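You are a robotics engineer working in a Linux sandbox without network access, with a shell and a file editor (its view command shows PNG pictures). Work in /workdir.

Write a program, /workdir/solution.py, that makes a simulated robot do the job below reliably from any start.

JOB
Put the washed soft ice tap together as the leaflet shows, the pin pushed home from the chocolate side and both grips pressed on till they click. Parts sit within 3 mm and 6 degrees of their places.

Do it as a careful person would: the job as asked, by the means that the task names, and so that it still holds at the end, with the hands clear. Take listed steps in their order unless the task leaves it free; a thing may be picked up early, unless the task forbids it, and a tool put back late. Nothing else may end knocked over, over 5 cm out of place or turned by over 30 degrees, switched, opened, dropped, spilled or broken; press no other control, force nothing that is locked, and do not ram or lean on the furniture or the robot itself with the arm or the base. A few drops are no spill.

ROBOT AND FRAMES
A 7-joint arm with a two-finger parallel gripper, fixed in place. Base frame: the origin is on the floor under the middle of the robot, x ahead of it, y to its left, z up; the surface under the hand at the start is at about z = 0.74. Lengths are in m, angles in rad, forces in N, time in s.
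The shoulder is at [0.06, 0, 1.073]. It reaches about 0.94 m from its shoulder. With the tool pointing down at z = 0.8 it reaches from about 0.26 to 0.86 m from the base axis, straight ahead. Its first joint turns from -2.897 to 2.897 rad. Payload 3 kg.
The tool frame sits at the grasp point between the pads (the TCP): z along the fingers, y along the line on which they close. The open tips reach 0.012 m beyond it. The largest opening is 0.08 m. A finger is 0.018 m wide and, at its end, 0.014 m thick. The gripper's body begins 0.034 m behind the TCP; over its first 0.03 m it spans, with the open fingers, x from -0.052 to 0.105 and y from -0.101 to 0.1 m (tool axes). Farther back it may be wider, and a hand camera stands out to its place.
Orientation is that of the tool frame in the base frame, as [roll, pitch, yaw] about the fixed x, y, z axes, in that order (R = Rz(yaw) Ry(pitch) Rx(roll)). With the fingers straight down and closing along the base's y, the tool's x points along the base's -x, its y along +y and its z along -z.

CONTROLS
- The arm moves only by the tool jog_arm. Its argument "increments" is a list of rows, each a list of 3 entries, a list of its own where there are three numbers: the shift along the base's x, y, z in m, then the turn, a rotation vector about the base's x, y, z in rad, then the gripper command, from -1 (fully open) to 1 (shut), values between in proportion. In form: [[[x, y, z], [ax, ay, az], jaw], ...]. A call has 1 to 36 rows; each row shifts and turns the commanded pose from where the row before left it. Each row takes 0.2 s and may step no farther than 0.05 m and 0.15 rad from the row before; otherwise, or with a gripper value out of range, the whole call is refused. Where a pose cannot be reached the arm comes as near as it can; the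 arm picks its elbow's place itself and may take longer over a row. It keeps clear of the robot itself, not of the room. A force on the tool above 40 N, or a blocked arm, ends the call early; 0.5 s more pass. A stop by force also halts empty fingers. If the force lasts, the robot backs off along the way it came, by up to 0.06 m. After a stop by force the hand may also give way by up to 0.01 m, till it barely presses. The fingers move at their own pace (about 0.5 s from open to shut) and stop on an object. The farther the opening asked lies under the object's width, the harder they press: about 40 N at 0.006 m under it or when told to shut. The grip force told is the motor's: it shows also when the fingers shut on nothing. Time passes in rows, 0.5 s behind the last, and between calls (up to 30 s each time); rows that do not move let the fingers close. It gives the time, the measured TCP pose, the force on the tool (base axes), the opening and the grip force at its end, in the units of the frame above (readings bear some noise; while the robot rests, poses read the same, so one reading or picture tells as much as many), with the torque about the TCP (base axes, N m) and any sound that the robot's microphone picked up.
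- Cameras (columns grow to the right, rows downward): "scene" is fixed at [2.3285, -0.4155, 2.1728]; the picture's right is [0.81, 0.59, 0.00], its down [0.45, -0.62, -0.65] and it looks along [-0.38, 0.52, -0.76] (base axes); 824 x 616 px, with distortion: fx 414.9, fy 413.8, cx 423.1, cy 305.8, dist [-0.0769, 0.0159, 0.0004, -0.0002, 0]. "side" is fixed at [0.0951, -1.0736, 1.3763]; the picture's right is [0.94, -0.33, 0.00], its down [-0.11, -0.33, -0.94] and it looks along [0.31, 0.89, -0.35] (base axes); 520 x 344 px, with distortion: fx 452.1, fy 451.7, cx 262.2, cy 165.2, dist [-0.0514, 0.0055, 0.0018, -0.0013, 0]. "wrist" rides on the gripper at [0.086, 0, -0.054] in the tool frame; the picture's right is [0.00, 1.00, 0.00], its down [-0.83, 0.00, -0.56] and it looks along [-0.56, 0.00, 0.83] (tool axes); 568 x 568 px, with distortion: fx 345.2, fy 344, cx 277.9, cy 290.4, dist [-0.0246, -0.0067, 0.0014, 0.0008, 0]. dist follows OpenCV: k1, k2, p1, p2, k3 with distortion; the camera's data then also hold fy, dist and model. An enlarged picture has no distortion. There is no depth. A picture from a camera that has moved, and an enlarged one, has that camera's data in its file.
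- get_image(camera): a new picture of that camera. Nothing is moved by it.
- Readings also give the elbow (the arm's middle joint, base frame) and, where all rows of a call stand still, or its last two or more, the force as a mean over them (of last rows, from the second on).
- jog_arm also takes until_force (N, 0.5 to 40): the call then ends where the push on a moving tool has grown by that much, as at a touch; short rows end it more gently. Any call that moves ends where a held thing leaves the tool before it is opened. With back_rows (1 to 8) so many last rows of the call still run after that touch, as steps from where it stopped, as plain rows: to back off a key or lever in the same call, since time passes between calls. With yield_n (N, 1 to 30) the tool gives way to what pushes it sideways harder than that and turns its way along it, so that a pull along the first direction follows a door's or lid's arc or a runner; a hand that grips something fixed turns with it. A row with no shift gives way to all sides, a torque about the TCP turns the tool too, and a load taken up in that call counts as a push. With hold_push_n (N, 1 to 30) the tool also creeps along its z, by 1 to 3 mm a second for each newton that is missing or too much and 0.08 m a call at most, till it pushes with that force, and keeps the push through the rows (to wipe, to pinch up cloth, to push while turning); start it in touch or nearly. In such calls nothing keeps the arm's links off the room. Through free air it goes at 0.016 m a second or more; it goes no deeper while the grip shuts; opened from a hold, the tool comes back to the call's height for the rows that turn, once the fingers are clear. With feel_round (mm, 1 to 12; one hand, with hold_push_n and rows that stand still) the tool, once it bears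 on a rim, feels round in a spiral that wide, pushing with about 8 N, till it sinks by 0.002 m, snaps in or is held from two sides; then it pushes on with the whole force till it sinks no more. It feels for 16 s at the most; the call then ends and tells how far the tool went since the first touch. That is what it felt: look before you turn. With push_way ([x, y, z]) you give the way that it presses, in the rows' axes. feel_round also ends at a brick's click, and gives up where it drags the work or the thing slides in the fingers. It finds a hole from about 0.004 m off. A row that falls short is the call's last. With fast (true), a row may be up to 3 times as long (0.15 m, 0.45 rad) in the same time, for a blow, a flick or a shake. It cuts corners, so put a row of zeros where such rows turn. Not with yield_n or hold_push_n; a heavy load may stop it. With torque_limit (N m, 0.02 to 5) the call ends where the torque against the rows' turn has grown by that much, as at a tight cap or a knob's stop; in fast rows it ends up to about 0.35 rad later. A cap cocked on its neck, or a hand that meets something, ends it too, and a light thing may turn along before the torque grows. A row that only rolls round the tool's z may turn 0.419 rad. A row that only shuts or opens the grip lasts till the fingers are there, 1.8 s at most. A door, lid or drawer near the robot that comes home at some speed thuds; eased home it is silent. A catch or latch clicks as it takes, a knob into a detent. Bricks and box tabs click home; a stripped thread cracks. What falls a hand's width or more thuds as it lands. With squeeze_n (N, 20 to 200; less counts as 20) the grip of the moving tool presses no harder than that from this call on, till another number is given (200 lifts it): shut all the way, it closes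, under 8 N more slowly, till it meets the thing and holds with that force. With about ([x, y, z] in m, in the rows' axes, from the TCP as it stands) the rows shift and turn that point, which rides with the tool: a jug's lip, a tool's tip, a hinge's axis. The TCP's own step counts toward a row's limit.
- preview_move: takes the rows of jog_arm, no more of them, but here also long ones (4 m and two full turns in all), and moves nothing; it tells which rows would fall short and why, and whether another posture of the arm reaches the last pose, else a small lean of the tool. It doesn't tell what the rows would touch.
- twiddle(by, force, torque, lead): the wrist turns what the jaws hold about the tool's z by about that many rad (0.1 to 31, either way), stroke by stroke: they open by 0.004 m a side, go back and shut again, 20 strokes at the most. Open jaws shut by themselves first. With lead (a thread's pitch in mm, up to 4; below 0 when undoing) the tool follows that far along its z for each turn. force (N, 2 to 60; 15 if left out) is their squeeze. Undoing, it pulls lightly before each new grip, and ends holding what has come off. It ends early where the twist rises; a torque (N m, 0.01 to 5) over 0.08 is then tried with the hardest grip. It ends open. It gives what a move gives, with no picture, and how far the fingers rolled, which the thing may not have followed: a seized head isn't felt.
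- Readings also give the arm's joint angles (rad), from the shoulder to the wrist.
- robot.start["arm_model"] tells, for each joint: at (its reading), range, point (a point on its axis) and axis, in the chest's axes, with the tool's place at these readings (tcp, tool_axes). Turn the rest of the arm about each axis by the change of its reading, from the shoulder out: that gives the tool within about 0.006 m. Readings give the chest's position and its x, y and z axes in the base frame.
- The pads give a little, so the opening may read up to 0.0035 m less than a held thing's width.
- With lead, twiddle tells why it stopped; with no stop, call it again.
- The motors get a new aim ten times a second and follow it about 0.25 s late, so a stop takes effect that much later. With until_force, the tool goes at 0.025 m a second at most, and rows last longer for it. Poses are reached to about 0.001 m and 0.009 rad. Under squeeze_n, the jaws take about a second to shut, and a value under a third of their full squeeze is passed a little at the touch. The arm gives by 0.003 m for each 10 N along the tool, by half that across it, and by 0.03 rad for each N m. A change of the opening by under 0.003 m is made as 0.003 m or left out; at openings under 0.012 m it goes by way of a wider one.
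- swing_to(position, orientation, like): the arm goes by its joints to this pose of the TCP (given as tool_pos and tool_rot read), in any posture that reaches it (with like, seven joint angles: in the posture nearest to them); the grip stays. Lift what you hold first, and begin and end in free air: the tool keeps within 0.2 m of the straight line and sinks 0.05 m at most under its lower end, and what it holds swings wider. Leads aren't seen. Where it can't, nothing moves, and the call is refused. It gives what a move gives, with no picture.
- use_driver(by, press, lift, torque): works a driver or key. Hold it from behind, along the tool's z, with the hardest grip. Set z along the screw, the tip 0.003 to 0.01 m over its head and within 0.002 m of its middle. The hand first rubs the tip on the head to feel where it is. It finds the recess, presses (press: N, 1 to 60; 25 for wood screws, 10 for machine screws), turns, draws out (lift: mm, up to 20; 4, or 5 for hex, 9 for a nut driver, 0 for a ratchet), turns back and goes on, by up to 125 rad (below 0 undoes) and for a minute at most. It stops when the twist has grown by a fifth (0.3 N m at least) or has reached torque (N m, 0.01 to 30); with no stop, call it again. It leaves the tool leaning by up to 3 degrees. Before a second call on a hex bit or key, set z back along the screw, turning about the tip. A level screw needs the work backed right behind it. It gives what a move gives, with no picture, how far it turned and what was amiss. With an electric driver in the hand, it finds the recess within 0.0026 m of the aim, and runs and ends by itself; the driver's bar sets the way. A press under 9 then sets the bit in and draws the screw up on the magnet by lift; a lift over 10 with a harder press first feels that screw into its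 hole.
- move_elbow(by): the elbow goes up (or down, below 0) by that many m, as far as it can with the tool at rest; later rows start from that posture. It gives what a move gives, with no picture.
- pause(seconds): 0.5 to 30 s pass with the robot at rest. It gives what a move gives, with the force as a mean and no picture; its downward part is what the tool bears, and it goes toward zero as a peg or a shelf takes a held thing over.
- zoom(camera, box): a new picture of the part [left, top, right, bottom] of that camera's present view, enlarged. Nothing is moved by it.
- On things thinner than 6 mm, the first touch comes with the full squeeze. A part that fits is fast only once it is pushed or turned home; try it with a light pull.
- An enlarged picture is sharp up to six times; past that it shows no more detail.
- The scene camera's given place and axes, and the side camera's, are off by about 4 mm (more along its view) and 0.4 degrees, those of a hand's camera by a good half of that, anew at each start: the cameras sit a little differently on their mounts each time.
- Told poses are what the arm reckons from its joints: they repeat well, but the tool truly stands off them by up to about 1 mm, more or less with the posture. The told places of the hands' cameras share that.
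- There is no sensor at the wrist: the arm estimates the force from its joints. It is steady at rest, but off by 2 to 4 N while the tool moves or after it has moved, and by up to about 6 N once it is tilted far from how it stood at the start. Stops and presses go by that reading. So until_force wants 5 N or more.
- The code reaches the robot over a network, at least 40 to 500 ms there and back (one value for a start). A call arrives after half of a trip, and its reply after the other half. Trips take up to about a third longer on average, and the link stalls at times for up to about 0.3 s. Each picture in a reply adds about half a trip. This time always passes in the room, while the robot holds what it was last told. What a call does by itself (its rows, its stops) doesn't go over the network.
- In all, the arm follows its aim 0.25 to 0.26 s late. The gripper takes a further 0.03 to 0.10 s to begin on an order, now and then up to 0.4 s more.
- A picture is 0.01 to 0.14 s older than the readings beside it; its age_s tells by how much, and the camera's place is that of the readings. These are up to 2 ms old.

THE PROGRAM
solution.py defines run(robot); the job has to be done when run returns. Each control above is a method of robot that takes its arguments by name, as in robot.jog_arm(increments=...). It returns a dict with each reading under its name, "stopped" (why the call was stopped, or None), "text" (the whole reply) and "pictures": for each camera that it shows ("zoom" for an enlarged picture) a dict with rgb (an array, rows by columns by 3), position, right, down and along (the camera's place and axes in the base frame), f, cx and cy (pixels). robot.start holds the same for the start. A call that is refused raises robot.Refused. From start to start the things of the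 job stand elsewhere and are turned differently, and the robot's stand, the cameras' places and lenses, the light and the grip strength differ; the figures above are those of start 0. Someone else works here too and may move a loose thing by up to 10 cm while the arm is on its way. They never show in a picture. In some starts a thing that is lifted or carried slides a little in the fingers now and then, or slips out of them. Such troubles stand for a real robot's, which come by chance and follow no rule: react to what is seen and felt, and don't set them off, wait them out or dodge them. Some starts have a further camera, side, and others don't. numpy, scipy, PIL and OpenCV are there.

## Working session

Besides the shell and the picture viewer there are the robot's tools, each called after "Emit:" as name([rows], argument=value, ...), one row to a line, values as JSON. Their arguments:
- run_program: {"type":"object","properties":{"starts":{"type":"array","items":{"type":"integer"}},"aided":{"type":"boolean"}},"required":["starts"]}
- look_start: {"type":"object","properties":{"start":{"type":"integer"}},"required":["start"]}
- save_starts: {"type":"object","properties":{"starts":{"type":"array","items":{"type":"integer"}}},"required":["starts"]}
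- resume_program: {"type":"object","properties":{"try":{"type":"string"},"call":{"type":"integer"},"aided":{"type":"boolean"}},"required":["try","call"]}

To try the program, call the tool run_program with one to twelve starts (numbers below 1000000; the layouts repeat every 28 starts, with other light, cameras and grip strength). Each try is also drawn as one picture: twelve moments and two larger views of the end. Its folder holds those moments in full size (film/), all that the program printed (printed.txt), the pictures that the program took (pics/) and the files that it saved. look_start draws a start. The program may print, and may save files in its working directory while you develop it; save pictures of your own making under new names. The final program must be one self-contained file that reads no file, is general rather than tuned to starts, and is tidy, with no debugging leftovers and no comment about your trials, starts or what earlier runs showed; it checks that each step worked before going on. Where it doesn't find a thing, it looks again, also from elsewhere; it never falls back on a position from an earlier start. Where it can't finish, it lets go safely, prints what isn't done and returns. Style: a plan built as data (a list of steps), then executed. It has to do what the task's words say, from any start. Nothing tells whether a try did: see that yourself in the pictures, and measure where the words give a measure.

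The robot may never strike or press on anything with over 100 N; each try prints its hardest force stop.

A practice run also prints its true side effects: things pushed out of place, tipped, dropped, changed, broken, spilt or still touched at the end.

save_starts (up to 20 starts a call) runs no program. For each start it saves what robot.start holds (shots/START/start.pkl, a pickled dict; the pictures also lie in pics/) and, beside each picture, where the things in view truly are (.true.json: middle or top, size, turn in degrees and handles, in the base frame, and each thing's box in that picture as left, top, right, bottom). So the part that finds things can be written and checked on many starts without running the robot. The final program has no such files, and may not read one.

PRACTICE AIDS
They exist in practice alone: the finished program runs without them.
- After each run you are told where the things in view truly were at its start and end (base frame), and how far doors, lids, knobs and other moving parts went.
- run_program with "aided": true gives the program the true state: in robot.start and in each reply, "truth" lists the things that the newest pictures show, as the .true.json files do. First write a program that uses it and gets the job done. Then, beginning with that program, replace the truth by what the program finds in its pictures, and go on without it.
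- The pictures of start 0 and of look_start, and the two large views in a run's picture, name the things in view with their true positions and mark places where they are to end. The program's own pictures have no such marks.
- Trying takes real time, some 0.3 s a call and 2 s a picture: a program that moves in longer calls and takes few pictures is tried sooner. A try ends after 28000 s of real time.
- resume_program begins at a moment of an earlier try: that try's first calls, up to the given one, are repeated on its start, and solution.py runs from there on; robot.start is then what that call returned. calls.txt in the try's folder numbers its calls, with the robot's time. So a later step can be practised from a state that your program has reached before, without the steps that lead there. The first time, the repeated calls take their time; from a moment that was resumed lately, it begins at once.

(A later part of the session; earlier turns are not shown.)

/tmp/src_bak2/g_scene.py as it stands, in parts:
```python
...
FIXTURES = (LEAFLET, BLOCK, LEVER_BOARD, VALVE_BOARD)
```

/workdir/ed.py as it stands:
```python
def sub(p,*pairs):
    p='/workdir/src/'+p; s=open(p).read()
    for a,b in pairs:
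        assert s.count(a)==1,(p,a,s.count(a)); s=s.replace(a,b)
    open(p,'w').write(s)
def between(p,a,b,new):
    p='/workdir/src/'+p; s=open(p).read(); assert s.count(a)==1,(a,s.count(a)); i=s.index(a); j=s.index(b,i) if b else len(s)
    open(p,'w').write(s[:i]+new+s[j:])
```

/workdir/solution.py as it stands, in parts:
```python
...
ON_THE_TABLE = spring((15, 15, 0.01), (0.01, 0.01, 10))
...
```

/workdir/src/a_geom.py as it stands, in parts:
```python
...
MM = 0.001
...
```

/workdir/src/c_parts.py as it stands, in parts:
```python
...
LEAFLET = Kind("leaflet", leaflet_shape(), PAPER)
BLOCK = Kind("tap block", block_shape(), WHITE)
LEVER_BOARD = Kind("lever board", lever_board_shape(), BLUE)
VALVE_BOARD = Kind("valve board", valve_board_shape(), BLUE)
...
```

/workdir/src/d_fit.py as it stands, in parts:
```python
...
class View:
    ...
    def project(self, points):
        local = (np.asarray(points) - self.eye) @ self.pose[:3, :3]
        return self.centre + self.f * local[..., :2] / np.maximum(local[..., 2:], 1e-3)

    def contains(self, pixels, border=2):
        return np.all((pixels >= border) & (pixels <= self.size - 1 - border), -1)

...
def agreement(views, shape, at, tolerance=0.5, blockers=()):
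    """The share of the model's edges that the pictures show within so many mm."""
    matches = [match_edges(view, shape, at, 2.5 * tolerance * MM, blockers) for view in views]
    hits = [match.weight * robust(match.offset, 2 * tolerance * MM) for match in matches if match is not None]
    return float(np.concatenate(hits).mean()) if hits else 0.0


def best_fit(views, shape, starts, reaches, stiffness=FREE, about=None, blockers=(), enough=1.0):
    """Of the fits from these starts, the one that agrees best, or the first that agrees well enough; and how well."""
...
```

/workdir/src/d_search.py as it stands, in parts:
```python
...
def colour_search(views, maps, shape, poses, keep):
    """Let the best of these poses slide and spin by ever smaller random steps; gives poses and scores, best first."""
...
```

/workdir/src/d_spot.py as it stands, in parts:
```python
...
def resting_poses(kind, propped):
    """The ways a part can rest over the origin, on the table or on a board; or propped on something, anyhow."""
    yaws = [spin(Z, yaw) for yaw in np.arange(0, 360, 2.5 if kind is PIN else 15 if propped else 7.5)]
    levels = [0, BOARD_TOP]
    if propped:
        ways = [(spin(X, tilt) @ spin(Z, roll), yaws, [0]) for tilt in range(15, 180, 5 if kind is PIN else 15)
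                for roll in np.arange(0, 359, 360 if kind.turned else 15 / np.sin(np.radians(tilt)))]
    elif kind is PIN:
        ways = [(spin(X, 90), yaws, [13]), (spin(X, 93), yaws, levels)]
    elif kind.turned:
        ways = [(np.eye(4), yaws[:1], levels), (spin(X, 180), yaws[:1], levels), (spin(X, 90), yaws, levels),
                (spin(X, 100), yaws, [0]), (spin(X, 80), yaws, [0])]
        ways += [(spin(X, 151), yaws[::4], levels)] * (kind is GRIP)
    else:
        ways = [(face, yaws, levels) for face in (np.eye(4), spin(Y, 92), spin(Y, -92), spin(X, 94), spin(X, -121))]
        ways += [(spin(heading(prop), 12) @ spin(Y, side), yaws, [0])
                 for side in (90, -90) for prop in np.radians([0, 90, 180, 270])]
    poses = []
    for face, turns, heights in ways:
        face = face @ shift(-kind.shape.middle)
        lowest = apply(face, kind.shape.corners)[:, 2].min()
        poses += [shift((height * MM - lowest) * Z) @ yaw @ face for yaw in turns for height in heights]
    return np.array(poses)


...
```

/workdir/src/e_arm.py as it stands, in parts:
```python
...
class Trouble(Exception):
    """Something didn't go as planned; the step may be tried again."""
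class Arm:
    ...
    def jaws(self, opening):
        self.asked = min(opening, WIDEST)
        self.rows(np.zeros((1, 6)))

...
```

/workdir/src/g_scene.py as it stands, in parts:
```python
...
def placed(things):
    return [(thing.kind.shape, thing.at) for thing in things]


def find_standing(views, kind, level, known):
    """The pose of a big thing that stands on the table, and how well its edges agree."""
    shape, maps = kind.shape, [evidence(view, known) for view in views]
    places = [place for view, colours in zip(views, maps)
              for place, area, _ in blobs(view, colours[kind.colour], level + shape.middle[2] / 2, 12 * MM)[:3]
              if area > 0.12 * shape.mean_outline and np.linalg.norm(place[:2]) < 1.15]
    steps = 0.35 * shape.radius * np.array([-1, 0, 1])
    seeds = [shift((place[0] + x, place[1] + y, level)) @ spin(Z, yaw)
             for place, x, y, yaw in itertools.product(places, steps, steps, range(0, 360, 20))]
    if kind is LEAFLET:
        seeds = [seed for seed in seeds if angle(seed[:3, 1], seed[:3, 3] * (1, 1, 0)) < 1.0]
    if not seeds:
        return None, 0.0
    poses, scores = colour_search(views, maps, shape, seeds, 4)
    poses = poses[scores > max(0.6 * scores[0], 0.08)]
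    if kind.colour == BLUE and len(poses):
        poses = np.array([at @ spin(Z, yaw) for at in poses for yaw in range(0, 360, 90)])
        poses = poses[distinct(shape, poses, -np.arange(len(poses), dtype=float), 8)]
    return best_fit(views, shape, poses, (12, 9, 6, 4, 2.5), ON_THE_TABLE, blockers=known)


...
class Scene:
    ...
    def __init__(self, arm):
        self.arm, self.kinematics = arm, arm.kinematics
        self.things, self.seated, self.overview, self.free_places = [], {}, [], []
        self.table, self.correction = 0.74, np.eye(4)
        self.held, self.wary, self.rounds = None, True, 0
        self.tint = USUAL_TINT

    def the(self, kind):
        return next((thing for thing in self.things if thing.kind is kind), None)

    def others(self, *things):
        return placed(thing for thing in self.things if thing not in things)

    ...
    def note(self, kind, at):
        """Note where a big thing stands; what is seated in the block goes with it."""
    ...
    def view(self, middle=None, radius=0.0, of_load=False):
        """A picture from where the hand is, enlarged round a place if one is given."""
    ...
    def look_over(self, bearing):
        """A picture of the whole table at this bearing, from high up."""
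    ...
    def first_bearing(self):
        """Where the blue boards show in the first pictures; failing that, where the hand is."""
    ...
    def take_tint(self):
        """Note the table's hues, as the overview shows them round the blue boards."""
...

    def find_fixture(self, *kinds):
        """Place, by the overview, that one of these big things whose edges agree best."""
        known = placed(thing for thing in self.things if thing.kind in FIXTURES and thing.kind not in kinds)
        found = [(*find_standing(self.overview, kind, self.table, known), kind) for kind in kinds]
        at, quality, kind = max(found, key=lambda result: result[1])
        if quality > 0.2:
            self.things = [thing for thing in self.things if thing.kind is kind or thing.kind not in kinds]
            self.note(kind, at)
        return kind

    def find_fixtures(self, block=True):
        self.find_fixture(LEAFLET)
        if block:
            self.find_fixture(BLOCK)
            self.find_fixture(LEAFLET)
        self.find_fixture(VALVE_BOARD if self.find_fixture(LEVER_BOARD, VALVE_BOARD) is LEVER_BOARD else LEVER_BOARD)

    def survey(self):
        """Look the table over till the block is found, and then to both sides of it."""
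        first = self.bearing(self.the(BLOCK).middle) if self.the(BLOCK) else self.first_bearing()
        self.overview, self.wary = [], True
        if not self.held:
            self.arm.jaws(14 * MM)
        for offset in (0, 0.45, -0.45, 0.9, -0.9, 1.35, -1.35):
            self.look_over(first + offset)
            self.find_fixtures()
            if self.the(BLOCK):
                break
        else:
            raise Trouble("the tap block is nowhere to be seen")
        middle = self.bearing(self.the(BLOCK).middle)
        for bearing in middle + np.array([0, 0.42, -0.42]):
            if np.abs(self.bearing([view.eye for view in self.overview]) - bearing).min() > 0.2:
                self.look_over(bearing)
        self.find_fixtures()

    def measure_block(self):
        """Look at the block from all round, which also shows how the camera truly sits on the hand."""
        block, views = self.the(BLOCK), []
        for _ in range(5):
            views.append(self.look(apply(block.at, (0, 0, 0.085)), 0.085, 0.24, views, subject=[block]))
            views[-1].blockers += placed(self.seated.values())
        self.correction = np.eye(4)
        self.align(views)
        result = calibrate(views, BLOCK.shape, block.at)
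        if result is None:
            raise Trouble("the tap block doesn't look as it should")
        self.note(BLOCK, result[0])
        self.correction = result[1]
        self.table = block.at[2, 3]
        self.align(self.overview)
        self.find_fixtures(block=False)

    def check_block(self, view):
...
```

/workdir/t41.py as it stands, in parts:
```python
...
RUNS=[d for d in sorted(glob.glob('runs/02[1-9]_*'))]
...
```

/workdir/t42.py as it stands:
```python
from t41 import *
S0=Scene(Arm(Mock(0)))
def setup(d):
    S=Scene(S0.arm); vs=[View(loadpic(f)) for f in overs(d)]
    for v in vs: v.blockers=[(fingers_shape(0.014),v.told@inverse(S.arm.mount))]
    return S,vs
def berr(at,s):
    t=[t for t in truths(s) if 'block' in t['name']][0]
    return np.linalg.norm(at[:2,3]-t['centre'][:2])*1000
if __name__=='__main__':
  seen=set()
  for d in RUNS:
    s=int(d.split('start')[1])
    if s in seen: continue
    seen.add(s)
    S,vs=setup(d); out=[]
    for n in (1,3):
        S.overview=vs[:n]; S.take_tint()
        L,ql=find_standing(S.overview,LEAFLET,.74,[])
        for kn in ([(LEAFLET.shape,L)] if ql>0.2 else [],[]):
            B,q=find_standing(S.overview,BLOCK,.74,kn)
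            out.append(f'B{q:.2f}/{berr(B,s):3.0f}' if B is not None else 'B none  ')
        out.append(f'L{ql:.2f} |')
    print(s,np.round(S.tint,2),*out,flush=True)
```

```bash
cd /workdir && python3 - <<'E'
from ed import *
sub('g_scene.py',
('''def find_standing(views, kind, level, known):
    """The pose of a big thing that stands on the table, and how well its edges agree."""''',
'''def find_standing(views, kind, level, known, guesses):
    """The pose of a big thing that stands on the table, be it one of the guesses, and how well its edges agree."""'''),
("and np.linalg.norm(place[:2]) < 1.15]","and 0.4 < np.linalg.norm(place[:2]) < 1.15]"),
("""    if not seeds:
        return None, 0.0
    poses, scores = colour_search(views, maps, shape, seeds, 4)
    poses = poses[scores > max(0.6 * scores[0], 0.08)]
""","""    poses = []
    if seeds:
        poses, scores = colour_search(views, maps, shape, seeds, 4)
        poses = poses[scores > max(0.6 * scores[0], 0.08)]
"""),
("    return best_fit(views, shape, poses, (12, 9, 6, 4, 2.5), ON_THE_TABLE, blockers=known)",
 """    poses = [at for at in [*poses, *guesses] if any(view.contains(view.project(at[:3, 3]), -60) for view in views)]
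    return best_fit(views, shape, poses, (12, 9, 6, 4, 2.5), ON_THE_TABLE, blockers=known)"""))
between('g_scene.py','    def find_fixture(self, *kinds):','    def measure_block(self):','''    def find_fixture(self, *kinds):
        """Place, by the overview, that one of these big things whose edges agree best; tell its kind, if any."""
        known = placed(thing for thing in self.things if thing.kind in FIXTURES and thing.kind not in kinds)
        guesses = [thing.at for thing in self.things if thing.kind in kinds]
        found = [(*find_standing(self.overview, kind, self.table, known, guesses), kind) for kind in kinds]
        at, quality, kind = max(found, key=lambda result: result[1])
        if quality < (0.42 if kind is BLOCK else 0.2):
            return None
        self.things = [thing for thing in self.things if thing.kind is kind or thing.kind not in kinds]
        self.note(kind, at)
        return kind

    def find_block(self):
        """Find the block and the leaflet, which are alike in colour; tell whether the block shows."""
        found = [self.find_fixture(kind) for kind in (BLOCK, LEAFLET, BLOCK, LEAFLET)]
        return BLOCK in found

    def survey(self):
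        """Look the table over till the block is found, and then to both sides of it."""
        first = self.bearing(self.the(BLOCK).middle) if self.free_places else self.first_bearing()
        self.overview, self.wary = [], True
        self.surveys += 1
        if not self.held:
            self.arm.jaws(14 * MM)
        for offset in (0, 0.45, -0.45, 0.9, -0.9, 1.35, -1.35):
            self.look_over(first + offset + (0.1, 0, -0.1)[self.surveys % 3])
            self.take_tint()
            if self.find_block():
                break
        else:
            raise Trouble("the tap block is nowhere to be seen")
        middle = self.bearing(self.the(BLOCK).middle)
        for bearing in middle + np.array([0, 0.42, -0.42]):
            if np.abs(self.bearing([view.eye for view in self.overview]) - bearing).min() > 0.2:
                self.look_over(bearing)
        self.take_tint()
        self.find_block()

''')
sub('g_scene.py',("        self.find_fixtures(block=False)\n","""        self.find_fixture(LEAFLET)
        self.find_fixture(VALVE_BOARD if self.find_fixture(LEVER_BOARD, VALVE_BOARD) is LEVER_BOARD else LEVER_BOARD)
"""),("self.held, self.wary, self.rounds = None, True, 0","self.held, self.wary, self.rounds, self.surveys = None, True, 0, 0"))
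E
cat > t43.py <<'E'
from t42 import *
seen=set(); ims=[]
for d in RUNS[int(sys.argv[1])::2]:
    s=int(d.split('start')[1])
    S,vs=setup(d); out=[]; t0=time.process_time()
    for n in (1,3):
        S.overview=vs[:n]; S.take_tint(); ok=S.find_block()
        out.append(f'{ok} {berr(S.the(BLOCK).at,s):3.0f}' if ok else 'no')
    S.find_fixture(LEAFLET); S.find_fixture(VALVE_BOARD if S.find_fixture(LEVER_BOARD, VALVE_BOARD) is LEVER_BOARD else LEVER_BOARD)
    for k in FIXTURES:
        t=S.the(k); out.append(f'{agreement(vs,k.shape,t.at,1.5,S.others(t)):.2f} r{np.linalg.norm(t.at[:2,3]):.2f}' if t else 'NONE')
    print(s,*out,f'cpu{time.process_time()-t0:.0f}',flush=True)
E
(python3 t43.py 0 > /tmp/a0.txt & python3 t43.py 1 > /tmp/a1.txt; wait); cat /tmp/a0.txt /tmp/a1.txt
```

```text
0 True   1 True   1 0.86 r0.91 0.60 r0.66 0.62 r0.60 0.77 r0.70 cpu7
1 True   4 True   4 0.78 r0.98 0.55 r0.74 0.67 r0.65 0.70 r0.75 cpu7
13 True   2 True   4 0.79 r0.94 0.50 r0.62 0.65 r0.60 0.56 r0.76 cpu8
2 True   2 True   2 0.65 r1.05 0.57 r0.76 0.72 r0.70 0.64 r0.77 cpu7
18 no True   5 0.71 r1.04 0.70 r0.83 0.73 r0.69 0.66 r0.80 cpu7
32 True   2 True   2 0.70 r0.93 0.58 r0.66 0.83 r0.58 0.69 r0.71 cpu7
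34 True   2 True   2 0.63 r1.04 0.73 r0.73 0.78 r0.70 0.80 r0.79 cpu7
37 True   4 True   4 0.59 r0.94 0.60 r0.67 0.71 r0.59 0.69 r0.70 cpu8
40 True   3 True   3 0.52 r1.05 0.68 r0.82 0.78 r0.70 0.73 r0.79 cpu7
43 no True   3 0.66 r1.08 0.62 r0.83 0.73 r0.74 0.65 r0.81 cpu6
45 True   2 True   2 0.58 r0.97 0.78 r0.70 0.77 r0.65 0.69 r0.74 cpu8
48 True   2 True   2 0.93 r1.02 0.75 r0.67 0.77 r0.71 0.71 r0.76 cpu7
50 True   3 True   3 0.78 r0.93 0.62 r0.63 0.83 r0.59 0.79 r0.71 cpu8
52 True   2 True   1 0.79 r0.99 0.65 r0.72 0.87 r0.64 0.72 r0.79 cpu7
54 True   4 True   4 0.80 r0.95 0.71 r0.68 0.85 r0.60 0.86 r0.70 cpu7
53 True   2 True   3 0.83 r1.03 0.63 r0.69 0.65 r0.69 0.59 r0.81 cpu7
56 True   3 True   2 0.71 r0.92 0.69 r0.66 0.81 r0.60 0.84 r0.70 cpu8
58 True   1 True   0 0.62 r1.05 0.71 r0.76 0.78 r0.70 0.71 r0.77 cpu7
67 True   2 True   2 0.75 r0.99 0.74 r0.73 0.83 r0.64 0.71 r0.74 cpu8
69 True   2 True   3 0.68 r0.94 0.57 r0.62 0.86 r0.59 0.54 r0.76 cpu8
74 no True   2 0.75 r1.05 0.59 r0.83 0.55 r0.70 0.60 r0.81 cpu7
18 no True   6 0.68 r1.04 0.71 r0.82 0.71 r0.69 0.66 r0.80 cpu6
11 True   3 True   3 0.79 r0.99 0.77 r0.73 0.87 r0.64 0.76 r0.74 cpu8
18 no True   6 0.67 r1.04 0.70 r0.82 0.74 r0.69 0.68 r0.80 cpu7
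8 True   4 True   4 0.59 r0.91 0.63 r0.65 0.86 r0.60 0.68 r0.69 cpu8
31 True   1 True   2 0.77 r0.88 0.61 r0.60 0.71 r0.54 0.67 r0.66 cpu8
33 True   1 True   1 0.88 r0.98 0.78 r0.76 0.85 r0.65 0.84 r0.72 cpu7
35 True   3 True   2 0.53 r1.03 0.65 r0.78 0.77 r0.70 0.74 r0.76 cpu7
38 True   3 True   3 0.85 r0.94 0.78 r0.70 0.86 r0.59 0.72 r0.66 cpu8
42 True   3 True   2 0.69 r0.99 0.51 r0.76 0.54 r0.60 0.54 r0.79 cpu8
44 no True   1 0.75 r0.98 0.55 r0.77 0.71 r0.58 0.60 r0.78 cpu7
47 True   2 True   2 0.85 r0.94 0.56 r0.69 0.64 r0.60 0.66 r0.72 cpu8
49 True   2 True   2 0.70 r0.91 0.68 r0.63 0.80 r0.60 0.74 r0.67 cpu8
51 True   1 True   1 0.57 r0.97 0.81 r0.73 0.85 r0.65 0.81 r0.75 cpu8
53 True   2 True   3 0.81 r1.03 0.63 r0.69 0.65 r0.69 0.58 r0.81 cpu7
43 True   3 True   3 0.69 r1.08 0.71 r0.83 0.77 r0.74 0.63 r0.81 cpu7
55 True   1 True   1 0.74 r0.99 0.76 r0.70 0.87 r0.60 0.79 r0.80 cpu8
57 True   4 True   3 0.88 r0.98 0.60 r0.74 0.63 r0.65 0.80 r0.75 cpu8
64 True   1 True   1 0.68 r0.91 0.59 r0.65 0.80 r0.60 0.66 r0.70 cpu8
68 True   2 True   2 0.91 r1.05 0.68 r0.82 0.69 r0.70 0.76 r0.78 cpu7
71 True   4 True   4 0.80 r1.07 0.74 r0.83 0.59 r0.74 0.71 r0.80 cpu7
```

```bash
cd /workdir && python3 - <<'E'
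from ed import *
sub('g_scene.py',
("""        known = placed(thing for thing in self.things if thing.kind in FIXTURES and thing.kind not in kinds)
        guesses""","""        known = placed(thing for thing in self.things if thing.kind not in kinds)
        guesses"""),
("quality < (0.42 if kind is BLOCK else 0.2)","quality < 0.3"),
('''tell whether the block shows."""
        found = [self.find_fixture(kind) for kind in (BLOCK, LEAFLET, BLOCK, LEAFLET)]
        return BLOCK in found
''','''tell whether the block shows well."""
        for kind in (BLOCK, LEAFLET, BLOCK, LEAFLET):
            self.find_fixture(kind)
        block = self.the(BLOCK)
        return block and agreement(self.overview, BLOCK.shape, block.at, 1.5, self.others(block)) > 0.42
'''),
("""                break
        else:
            raise Trouble("the tap block is nowhere""","""                break
        if not self.the(BLOCK):
            raise Trouble("the tap block is nowhere"""))
E
grep -v "^   [0-9]" runs/025_start74/log.txt | grep -v "awkward\|miss ->" | cut -c1-170 | sed -n 1,200p
```

```text
SURVEY cpu1
MEASURE_BLOCK cpu6
FIND_PARTS cpu9
EXAMINE grip [186. 718. 763.] cpu26
  fit recognise q0.96 at[182.7 718.6 763.5] tilt1 d[0.  1.  0.6][-0.3  0.4  0.2] true[0.3 0.4 0.5]
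  fit recognise q0.85 at[183.  719.  763.2] tilt1 d[0.3 1.4 0.4][-0.4 -0.4 -0.7] true[ 0.  -0.   0.8]
EXAMINE grip [202. 770. 763.] cpu27
  fit recognise q0.86 at[200.9 772.  763.5] tilt1 d[-0.8 -0.5  0.7][ 0.1 -0.8  0.5] true[ 0.1 -0.   0.5]
  fit recognise q0.86 at[200.8 771.9 763.5] tilt0 d[-0.9 -0.7  0.7][-0.3  0.  -0.9] true[0.2 0.1 0.5]
EXAMINE vanilla lever [510. 546. 788.] cpu28
  fit recognise q0.91 at[508.7 546.2 787.8] tilt0 d[-1.   0.6 -0.3][0.1 0.3 1.9] true[ 0.3 -0.2  1.2]
  fit recognise q0.83 at[509.7 546.  788.5] tilt0 d[-0.   0.5  0.5][ 0.1 -0.1  1.7] true[-0.7 -0.   0.5]
EXAMINE pin [482. 438. 756.] cpu30
  fit recognise q0.83 at[478.8 436.3 760.4] tilt90 d[ 3.1 -1.3 14.7][2.5 2.2 1.2] true[ 0.2 -0.3  1.6]
  fit recognise q0.79 at[479.  436.1 760.9] tilt90 d[ 0.3  1.5 -0.1][-0.1  0.2  1.1] true[ 0.  -0.1  1.1]
EXAMINE chocolate lever [414. 542. 778.] cpu31
  fit recognise q0.89 at[412.2 544.8 777.4] tilt0 d[ 1.6  0.2 -0.6][-0.1  0.1 -3.3] true[-0.2  0.2  1.6]
  fit recognise q0.85 at[411.9 544.8 777.9] tilt0 d[ 1.2  0.2 -0.1][-0.1 -0.2 -3.2] true[0.1 0.2 1.1]
EXAMINE valve [ 86. 726. 757.] cpu33
  fit recognise q0.91 at[ 82.5 727.8 750.9] tilt90 d[-0.1 -0.8 -0.1][-0.2 -0.2  0.1] true[-0.5  0.2  1.1]
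  fit recognise q0.89 at[ 82.5 727.8 751. ] tilt90 d[-0.1 -0.7 -0.1][0.9 0.8 0.1] true[-0.5  0.2  1. ]
EXAMINE valve [ 98. 846. 751.] cpu33
  fit recognise q0.90 at[ 97.1 846.6 751.6] tilt90 d[-0.6 -1.9  0.5][-0.7  0.3 -0.5] true[-0.1  0.4  0.4]
  fit recognise q0.87 at[ 97.2 846.8 751.2] tilt90 d[-0.4 -1.8  0.1][-0.2  0.  -0.4] true[-0.2  0.2  0.8]
DRAW_NEAR cpu35
  fit check_block q0.89 at[409.6 721.8 799.2] tilt0 d[-0.   0.2  0.1][-0.  -0.  -0.1] true[-0.6  0.2  0.8]
MEASURE_BLOCK cpu42
  draw_near -> True
PICK drop a valve into the vanilla bore cpu46
GRASP grasp z[ 0.87  0.   -0.5 ] p[-6.  0. 76.] c0.3 reach z[ 0.34  0.37 -0.87] c0.4 o40 cpu46
  fit grasp q0.86 at[ 82.3 727.7 750.7] tilt90 d[-0.2 -0.1 -0.3][-0.3 -0.   0.1] true[-0.3  0.3  1.3]
  fit check_hold q0.91 at[ 82.4 727.5 794.9] tilt90 d[ 0.1  0.3 -0. ][-0.2  0.2  0.4] true[-0.4  0.5  1.1]
  fit check_hold q0.91 at[ 82.4 727.5 794.9] tilt90 d[ 0.1  0.3 -0. ][-0.2  0.2  0.4] true[-0.4  0.5  1.1]
PUT drop a valve into the vanilla bore cpu46
  fit check_hold q0.85 at[418.9 660.9 905.7] tilt0 d[ 0.2 -0.1 -0.4][ 0.3 -0.2 -0. ] true[ 0.1 -0.9  0.3]
  fit check_hold q0.85 at[418.9 660.8 905.7] tilt0 d[ 0.2 -0.1 -0.4][ 0.5 -0.3 -0. ] true[ 0.1 -0.8  0.3]
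INSERT drop a valve into the vanilla bore 0.0 0.032 cpu47
  fit check_block q0.24 at[407.4 689.3 798.4] tilt0 d[0.1 0.6 0. ][-0.  -0.   0.3] true[-52.4 -15.3   1.6]
TROUBLE in insert: the tap block is no longer where it was
TROUBLE in put: the tap block is no longer where it was
RECOVER cpu47
SURVEY cpu47
MEASURE_BLOCK cpu53
FIND_PARTS cpu56
PUT drop a valve into the vanilla bore cpu56
  fit check_hold q0.54 at[366.7 646.4 906. ] tilt3 d[ 0.2  2.2 -0.6][ 2.8 -0.3 -0. ] true[0.3 6.6 2. ]
  fit check_hold q0.85 at[366.6 652.9 908.1] tilt15 d[0.2 8.8 1.5][14.7 -1.   0. ] true[ 0.4  0.1 -0.1]
PUT drop a valve into the vanilla bore cpu56
   REFUSED swing_to it found no way there; nothing moved
  fit check_hold q0.85 at[366.8 645.  906.7] tilt0 d[ 0.   0.3 -0.4][0.1 0.1 0. ] true[0.2 0.  0.3]
  fit check_hold q0.86 at[366.9 645.  906.7] tilt0 d[ 0.   0.3 -0.5][0.  0.1 0. ] true[ 0.1 -0.   0.3]
INSERT drop a valve into the vanilla bore 0.0 0.032 cpu57
  fit check_block q0.85 at[355.6 673.3 799.4] tilt0 d[ 0.3 -0.2 -0.4][ 0.  -0.  -0.1] true[-0.6  0.7  0.6]
PRESS drop a valve into the vanilla bore 0.0 cpu57
  press -> -0.1
IS_HOME drop a valve into the vanilla bore cpu57
  fit check_block q0.86 at[355.2 673.7 799.3] tilt0 d[-0.4  0.4 -0.1][ 0. -0.  0.] true[-0.2  0.3  0.7]
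  fit is_home q0.72 at[366.2 644.9 826.3] tilt0 d[ 0.1 -0.2  0. ][ 0.   0.1 -0. ] true[-0.2  0.1  0.7]
  is_home -> True
PICK drop a valve into the chocolate bore cpu57
GRASP grasp z[-0.87  0.    0.5 ] p[ 6.  0. 10.] c1.1 reach z[-0.35  0.35 -0.87] c0.5 o40 cpu58
  fit grasp q0.89 at[ 97.2 846.5 751. ] tilt90 d[-0.  -0.3 -0.2][ 0.1 -0.1  0.3] true[-0.2  0.5  1. ]
  fit check_hold q0.84 at[ 97.2 847.3 796.3] tilt90 d[-0.4  0.1  0. ][0.2 0.2 0.1] true[-0.2  0.7  0.7]
  fit check_hold q0.84 at[ 97.2 847.3 796.3] tilt90 d[-0.4  0.1  0. ][0.2 0.2 0.1] true[-0.2  0.7  0.7]
PUT drop a valve into the chocolate bore cpu58
  fit check_hold q0.85 at[256.6 449.5 781.5] tilt90 d[ 0.3 -0.  -0.1][0.1 0.2 0. ] true[-0.6  0.5  0.5]
  fit check_hold q0.86 at[256.6 449.5 781.5] tilt90 d[ 0.3 -0.  -0.2][0.1 0.2 0. ] true[-0.6  0.5  0.5]
SET_DOWN 0.032 cpu59
EXAMINE valve [257. 449. 752.] cpu59
  fit recognise q0.92 at[256.8 449.3 751.8] tilt90 d[0.1 0.5 0.1][-0.4  0.3 -1.4] true[0.2 0.7 0.2]
  fit recognise q0.88 at[256.6 449.4 752.3] tilt90 d[-0.1  0.6  0.6][ 0.2 -0.1 -1.4] true[ 0.4  0.6 -0.3]
PICK drop a valve into the chocolate bore cpu60
GRASP grasp z[ 0.71  0.   -0.71] p[-5.  0. 77.] c0.3 reach z[ 0.65 -0.28 -0.71] c0.7 o40 cpu60
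  fit grasp q0.95 at[256.2 449.7 751.7] tilt90 d[-0.5  0.3 -0.6][ 0.   0.2 -0. ] true[0.8 0.3 0.3]
  fit check_hold q0.82 at[256.5 449.5 796. ] tilt90 d[ 0.2 -0.3  0.1][-0.  -0.1 -0.5] true[ 0.5  0.5 -0. ]
  fit check_hold q0.83 at[256.6 449.5 796. ] tilt90 d[ 0.2 -0.3  0.1][-0.  -0.1 -0.5] true[ 0.4  0.5 -0. ]
PUT drop a valve into the chocolate bore cpu60
  fit check_hold q0.87 at[326.3 685.5 906.3] tilt0 d[0.  0.2 0. ][ 0.2 -0.1  0. ] true[-0.3  0.5  0.7]
  fit check_hold q0.87 at[326.3 685.5 906.3] tilt0 d[0.  0.2 0. ][ 0.2 -0.1  0. ] true[-0.3  0.5  0.7]
INSERT drop a valve into the chocolate bore 0.0 0.032 cpu61
  fit check_block q0.80 at[355.3 673.3 799.5] tilt0 d[ 0.1 -0.4  0.2][-0.  -0.  -0.1] true[-0.3  0.7  0.5]
PRESS drop a valve into the chocolate bore 0.0 cpu61
  press -> 0.4
IS_HOME drop a valve into the chocolate bore cpu61
  fit check_block q0.87 at[355.2 673.6 799.7] tilt0 d[-0.2  0.3  0.2][ 0. -0.  0.] true[-0.2  0.4  0.3]
  fit is_home q0.77 at[326.7 684.3 826.7] tilt0 d[ 0.2 -0.3 -0.3][ 0.  -0.2 -0. ] true[-0.7 -0.3  0.3]
  is_home -> True
PICK slide the vanilla lever onto its valve cpu61
GRASP grasp z[ 0.   -0.26 -0.97] p[ 0.  1. 50.] c0.0 reach z[ 0.26 -0.02 -0.97] c0.0 o30 cpu61
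  fit grasp q0.92 at[509.1 545.9 788.7] tilt0 d[-0.6 -0.1  0.2][-0.3  0.4  0.1] true[-0.1  0.1  0.3]
  fit check_hold q0.85 at[509.4 546.1 834. ] tilt0 d[ 0.4 -0.4  0.3][-0.3 -0.2  0.2] true[ 0.6 -0.1  0. ]
  fit check_hold q0.88 at[510.9 546.  833.9] tilt1 d[ 2.  -0.6  0.2][-0.2  0.8  0. ] true[-0.9  0.   0.1]
PUT slide the vanilla lever onto its valve cpu62
  fit check_hold q0.88 at[426.9 706.6 878.2] tilt1 d[ 0.   0.4 -0.7][ 0.5 -0.2 -0. ] true[ 0.1 -0.6  0.8]
  fit check_hold q0.88 at[427.1 706.8 878.2] tilt0 d[ 0.2  0.6 -0.7][ 0.2  0.1 -0. ] true[-0.1 -0.8  0.8]
INSERT slide the vanilla lever onto its valve 0.0 0.023 cpu62
  fit check_block q0.89 at[355.4 673.9 799.6] tilt0 d[ 0.2  0.4 -0.1][-0. -0.  0.] true[-0.4  0.1  0.4]
PRESS slide the vanilla lever onto its valve 0.0 cpu62
  press -> 0.0
IS_HOME slide the vanilla lever onto its valve cpu62
  fit check_block q0.87 at[355.8 673.6 799.4] tilt0 d[ 0.5 -0.3 -0.2][ 0. -0.  0.] true[-0.8  0.4  0.6]
  fit is_home q0.85 at[379.1 658.1 876. ] tilt1 d[-0.4  0.4 -0.5][-0.5  0.3  0. ] true[-1.1 -0.1  1. ]
  is_home -> True
PICK slide the chocolate lever onto its valve cpu62
GRASP grasp z[ 0.   -0.26 -0.97] p[ 0.  1. 50.] c0.0 reach z[ 0.2  -0.17 -0.97] c0.0 o30 cpu63
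  fit grasp q0.92 at[411.5 545.1 777.9] tilt0 d[-0.3  0.3 -0. ][0.2 0.2 0. ] true[ 0.5 -0.1  1.1]
TROUBLE in pick: lifting the chocolate lever was stopped in row 12: the held thing left the tool; the commanded pose is now the measured one
RECOVER cpu63
SURVEY cpu63
MEASURE_BLOCK cpu69
FIND_PARTS cpu72
EXAMINE chocolate lever [455. 518. 773.] cpu77
  fit recognise q0.57 at[445.3 501.  755.3] tilt75 d[ 2.1 -4.5  2.5][-19.   -2.7  14.9] true[ 7.7 20.  19.7]
  fit recognise q0.87 at[452.6 519.9 773.2] tilt75 d[3.4 2.4 1.2][-2.7  2.3  7.5] true[0.4 1.1 1.8]
  fit recognise q0.52 at[447.6 524.  762.8] tilt94 d[-1.6  6.5 -0.5][-5.   3.8 10.2] true[ 5.4 -3.  12.2]
  fit recognise q0.57 at[454.8 521.9 773.7] tilt76 d[5.6 4.4 1.7][-4.1  4.4 11.9] true[-1.8 -0.9  1.3]
EXAMINE chocolate lever [455. 554. 757.] cpu82
  fit recognise q0.43 at[473.9 543.9 750.5] tilt100 d[12.7 -9.6 -0.3][  2.2  -0.7 -10. ] true[-20.9 -22.9  24.5]
  fit recognise q0.57 at[455.8 533.  776.3] tilt30 d[ 3.6  0.5 -6.3][  5.4  12.5 -18.5] true[ -2.8 -12.   -1.3]
  fit recognise q0.41 at[460.9 553.7 747.2] tilt91 d[-0.3 21.2 -5.6][-170.2  -33.2   12.7] true[ -7.9 -32.7  27.8]
  fit recognise q0.40 at[449.1 533.  780. ] tilt16 d[-3.1  0.4 -2.4][17.7 26.7 19.5] true[  3.9 -12.   -5. ]
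EXAMINE chocolate lever [427. 542. 777.] cpu86
  fit recognise q0.46 at[445.9 529.6 777.4] tilt0 d[0.7 0.  0.1][-0.4 -0.2 -1.8] true[ 7.1 -8.6 -2.4]
  fit recognise q0.56 at[420.5 521.4 785.9] tilt44 d[-9.7 -5.1 10.2][18.4 27.5 22. ] true[ 32.5  -0.4 -10.9]
LOOK_ABOUT cpu87
EXAMINE chocolate lever [143. 346. 777.] cpu94
  fit recognise q0.55 at[129.3 341.2 745.7] tilt90 d[ 4.1  7.7 -5.2][ 126.7 -125.6   19.4] true[323.7 179.8  29.3]
  fit recognise q0.53 at[140.4 351.3 748. ] tilt121 d[-8.8  5.8 -0.8][-1.7  0.2 -0.3] true[312.6 169.7  27. ]
EXAMINE chocolate lever [455. 518. 773.] cpu95
  fit recognise q0.55 at[462.3 531.5 753. ] tilt87 d[-1.9 -1.  -2.2][-7.3 14.4 -3.1] true[ -9.3 -10.5  22. ]
  fit recognise q0.86 at[453.5 520.6 772.1] tilt75 d[-4.7 -6.  12.5][ 90.5 -71.1  11.3] true[-0.5  0.4  2.9]
  fit recognise q0.49 at[449.6 524.4 763.3] tilt92 d[0.4 0.9 0. ][-1.  -1.7  0.8] true[ 3.4 -3.4 11.7]
  fit recognise q0.61 at[453.5 521.3 772.7] tilt74 d[1.3 3.8 0.6][-7.7  5.1  6.3] true[-0.5 -0.3  2.3]
EXAMINE chocolate lever [-101.  590.  777.] cpu99
  fit recognise q0.41 at[-103.5  585.2  787.8] tilt3 d[ 12.3 -13.4  32.6][62.  51.7  7.4] true[556.5 -64.2 -12.8]
  fit recognise q0.45 at[-105.   608.5  749. ] tilt115 d[-19.2  18.9   0.4][ 2.3  4.4 -3.8] true[558.  -87.5  26. ]
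LOOK_ABOUT cpu101
EXAMINE chocolate lever [451. 522. 763.] cpu108
  fit recognise q0.58 at[456.9 517.8 772.6] tilt93 d[-0.3 -0.7 -0.8][-0.6 -0.8 -4.1] true[-3.9  3.2  2.4]
  fit recognise q0.84 at[453.1 520.9 773. ] tilt75 d[1.9 2.4 1. ][-3.1  2.4  7.1] true[-0.1  0.1  2. ]
  fit recognise q0.44 at[454.  526.7 763.5] tilt93 d[2.8 2.1 0.2][-1.3 -0.   8.5] true[-1.  -5.7 11.5]
  fit recognise q0.62 at[452.5 519.6 773.6] tilt75 d[-1.7 -1.9  0.1][12.3 -8.4 -4.8] true[0.5 1.4 1.4]
EXAMINE chocolate lever [155. 342. 777.] cpu112
  fit recognise q0.53 at[160.1 324.4 751.9] tilt90 d[-1.1  0.8  1. ][-2.9 19.9 -2.4] true[292.9 196.6  23.1]
  fit recognise q0.47 at[140.6 334.3 764. ] tilt84 d[  6.4 -13.2 -12.6][-60.1 -92.  -47.4] true[312.4 186.7  11. ]
EXAMINE chocolate lever [ 63. 434. 777.] cpu113
  fit recognise q0.47 at[ 70.  413.4 787.2] tilt1 d[ 24.8 -20.1  40.5][65.1 64.8 12.2] true[383.  107.6 -12.2]
  fit recognise q0.56 at[ 85.2 431.8 773.1] tilt153 d[22.   4.3 -2.4][-118.7   30.8   76. ] true[367.8  89.2   1.9]
IS_HOME slide the chocolate lever onto its valve cpu114
  fit check_block q0.88 at[355.4 673.8 798.4] tilt0 d[0.2 0.3 0. ][ 0.  -0.  -0.1] true[-0.4  0.2  1.6]
  fit is_home q0.34 at[343.3 700.4 875.3] tilt1 d[ 3.8  2.9 -0.1][-1.  -0.1 -0.4] true[ 109.7 -179.4 -100.3]
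  fit check_block q0.90 at[355.4 673.5 798.3] tilt0 d[-0.  -0.2 -0.1][ 0.  -0.   0.1] true[-0.4  0.5  1.7]
  fit is_home q0.33 at[340.8 698.2 875.4] tilt3 d[1.3 1.  0. ][-2.5  1.9 -0.4] true[ 112.2 -177.2 -100.4]
  fit check_block q0.84 at[355.4 673.5 798.3] tilt0 d[ 0.  -0.1 -0.1][-0.   0.  -0.1] true[-0.4  0.5  1.7]
  fit is_home q0.37 at[339.9 697.4 874.4] tilt1 d[ 0.3  0.3 -1. ][-1.3  0.5 -0.2] true[ 113.1 -176.4  -99.4]
TROUBLE in is_home: the chocolate lever isn't in its seat
RECOVER cpu117
SURVEY cpu117
MEASURE_BLOCK cpu122
FIND_PARTS cpu126
EXAMINE chocolate lever [455. 517. 773.] cpu130
  fit recognise q0.57 at[445.2 500.4 754.3] tilt75 d[ 4.8 -8.  -2.4][-11.  -12.6  16.1] true[ 7.8 20.6 20.7]
  fit recognise q0.87 at[452.6 519.7 773. ] tilt75 d[ 3.2  2.3 -0.4][-14.1  12.    3.4] true[0.4 1.3 2. ]
  fit recognise q0.54 at[449.9 521.6 763.7] tilt93 d[-2.5  7.3  0.5][-5.9  3.4  9.3] true[ 3.1 -0.6 11.3]
  fit recognise q0.56 at[451.5 518.7 774. ] tilt74 d[2.1 1.4 2. ][-2.3  1.2  3.7] true[1.5 2.3 1. ]
EXAMINE chocolate lever [459. 553. 747.] cpu134
  fit recognise q0.47 at[477.6 541.4 750.9] tilt100 d[ 0.2 -0.   0.1][ 1.5 -1.9  1.3] true[-24.6 -20.4  24.1]
  fit recognise q0.61 at[457.2 538.2 782.3] tilt43 d[ 0.8  5.9 -3. ][ -1.4  13.  -14.7] true[ -4.2 -17.2  -7.3]
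  fit recognise q0.41 at[459.6 553.9 747.5] tilt91 d[-2.8 21.5 -7.7][-169.6  -34.9  -15.2] true[ -6.6 -32.9  27.5]
  fit recognise q0.43 at[478.2 541.7 753.1] tilt103 d[15.7  9.3 -0.8][-172.8  -19.8   29.5] true[-25.2 -20.7  21.9]
EXAMINE chocolate lever [427. 541. 777.] cpu137
  fit recognise q0.45 at[445.5 529.9 777.4] tilt1 d[0.1 0.5 0.1][-1.1 -0.7 -1.8] true[ 7.5 -8.9 -2.4]
  fit recognise q0.50 at[428.  524.4 776.4] tilt75 d[-2.4 -2.   0.8][ 0.3 -0.4 12.2] true[25.  -3.4 -1.4]
LOOK_ABOUT cpu138
EXAMINE chocolate lever [451. 521. 777.] cpu144
  fit recognise q0.53 at[466.4 530.7 751.5] tilt90 d[ 6.  -8.7  0.7][-17.6  -5.1  -4. ] true[-13.4  -9.7  23.5]
  fit recognise q0.77 at[453.8 520.2 771.1] tilt77 d[ 2.4  1.8 -0.8][1.  1.5 9.5] true[-0.8  0.8  3.9]
  fit recognise q0.48 at[454.1 524.9 765.1] tilt93 d[-0.3  0.5  1.8][-3.4  0.8  2.2] true[-1.1 -3.9  9.9]
  fit recognise q0.61 at[454.3 521.9 773.4] tilt76 d[-0.1  0.5  1.1][-1.8  2.4 -2.8] true[-1.3 -0.9  1.6]
LOOK_ABOUT cpu148
EXAMINE chocolate lever [455. 521. 763.] cpu154
  fit recognise q0.55 at[455.9 517.8 772.4] tilt92 d[-5.5 -3.6  9.1][-0.3 -2.6 -5.2] true[-2.9  3.2  2.6]
  fit recognise q0.82 at[452.9 520.7 772.9] tilt75 d[-2.5  5.3  6.2][-24.   -2.2  -9.2] true[0.1 0.3 2.1]
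  fit recognise q0.43 at[452.4 526.7 763. ] tilt94 d[ 0.  -0.7 -0.3][-0.5  0.2 -0.1] true[ 0.6 -5.7 12. ]
  fit recognise q0.60 at[451.9 519.3 773.9] tilt74 d[-3.5 -2.1  1.5][-0.5 -0.6 -9.5] true[1.1 1.7 1.1]
EXAMINE chocolate lever [163. 249. 777.] cpu158
  fit recognise q0.52 at[163.2 228.6 751. ] tilt102 d[-21.2 -26.8 -12.2][-22.9 -85.1  16.7] true[289.8 292.4  24. ]
  fit recognise q0.62 at[164.5 250.1 763.8] tilt88 d[-10.9 -17.3 -10. ][-5.8 12.6 -1.5] true[288.5 270.9  11.2]
  fit recognise q0.45 at[142.8 246.6 756.7] tilt92 d[ 0.4 -5.8  4. ][156.3 -64.8  -7.1] true[310.2 274.4  18.3]
  fit recognise q0.48 at[145.1 242.7 754. ] tilt105 d[-0.3 -0.7 -5.6][  5.8  14.1 -16.9] true[307.9 278.3  21. ]
EXAMINE chocolate lever [379. 721. 757.] cpu161
  fit recognise q0.52 at[371.2 709.1 777.4] tilt2 d[-23.2  -6.3  14.1][65.1 68.5 -0. ] true[  81.8 -188.1   -2.4]
  fit recognise q0.78 at[386.4 711.6 771.7] tilt149 d[ -5.    2.2 -10.5][-134.1  108.3  -33.7] true[  66.6 -190.6    3.3]
  fit recognise q0.48 at[396.2 711.5 775.1] tilt1 d[ -1.2  -6.8 -12.2][ 0.4 -1.3  0.5] true[  56.8 -190.5   -0.1]
  fit recognise q0.50 at[385.1 718.3 781.6] tilt45 d[-0.3  6.   5.1][ -34.   -98.5 -145.5] true[  67.9 -197.3   -6.6]
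IS_HOME slide the chocolate lever onto its valve cpu163
  fit check_block q0.89 at[355.1 673.6 798.5] tilt0 d[-0.3  0.2  0.2][ 0.1 -0.  -0. ] true[-0.1  0.4  1.5]
  fit is_home q0.36 at[360.3 718.1 875.5] tilt1 d[21.  20.9 -0.1][-0.3  0.6  0.3] true[  92.7 -197.1 -100.5]
  fit check_block q0.89 at[355.2 673.5 798.5] tilt0 d[ 0.  -0.1  0. ][ 0.  -0.   0.1] true[-0.2  0.5  1.5]
  fit is_home q0.29 at[350.  708.1 875.7] tilt1 d[10.7 11.   0.1][-0.6  0.9  0. ] true[ 103.  -187.1 -100.7]
```

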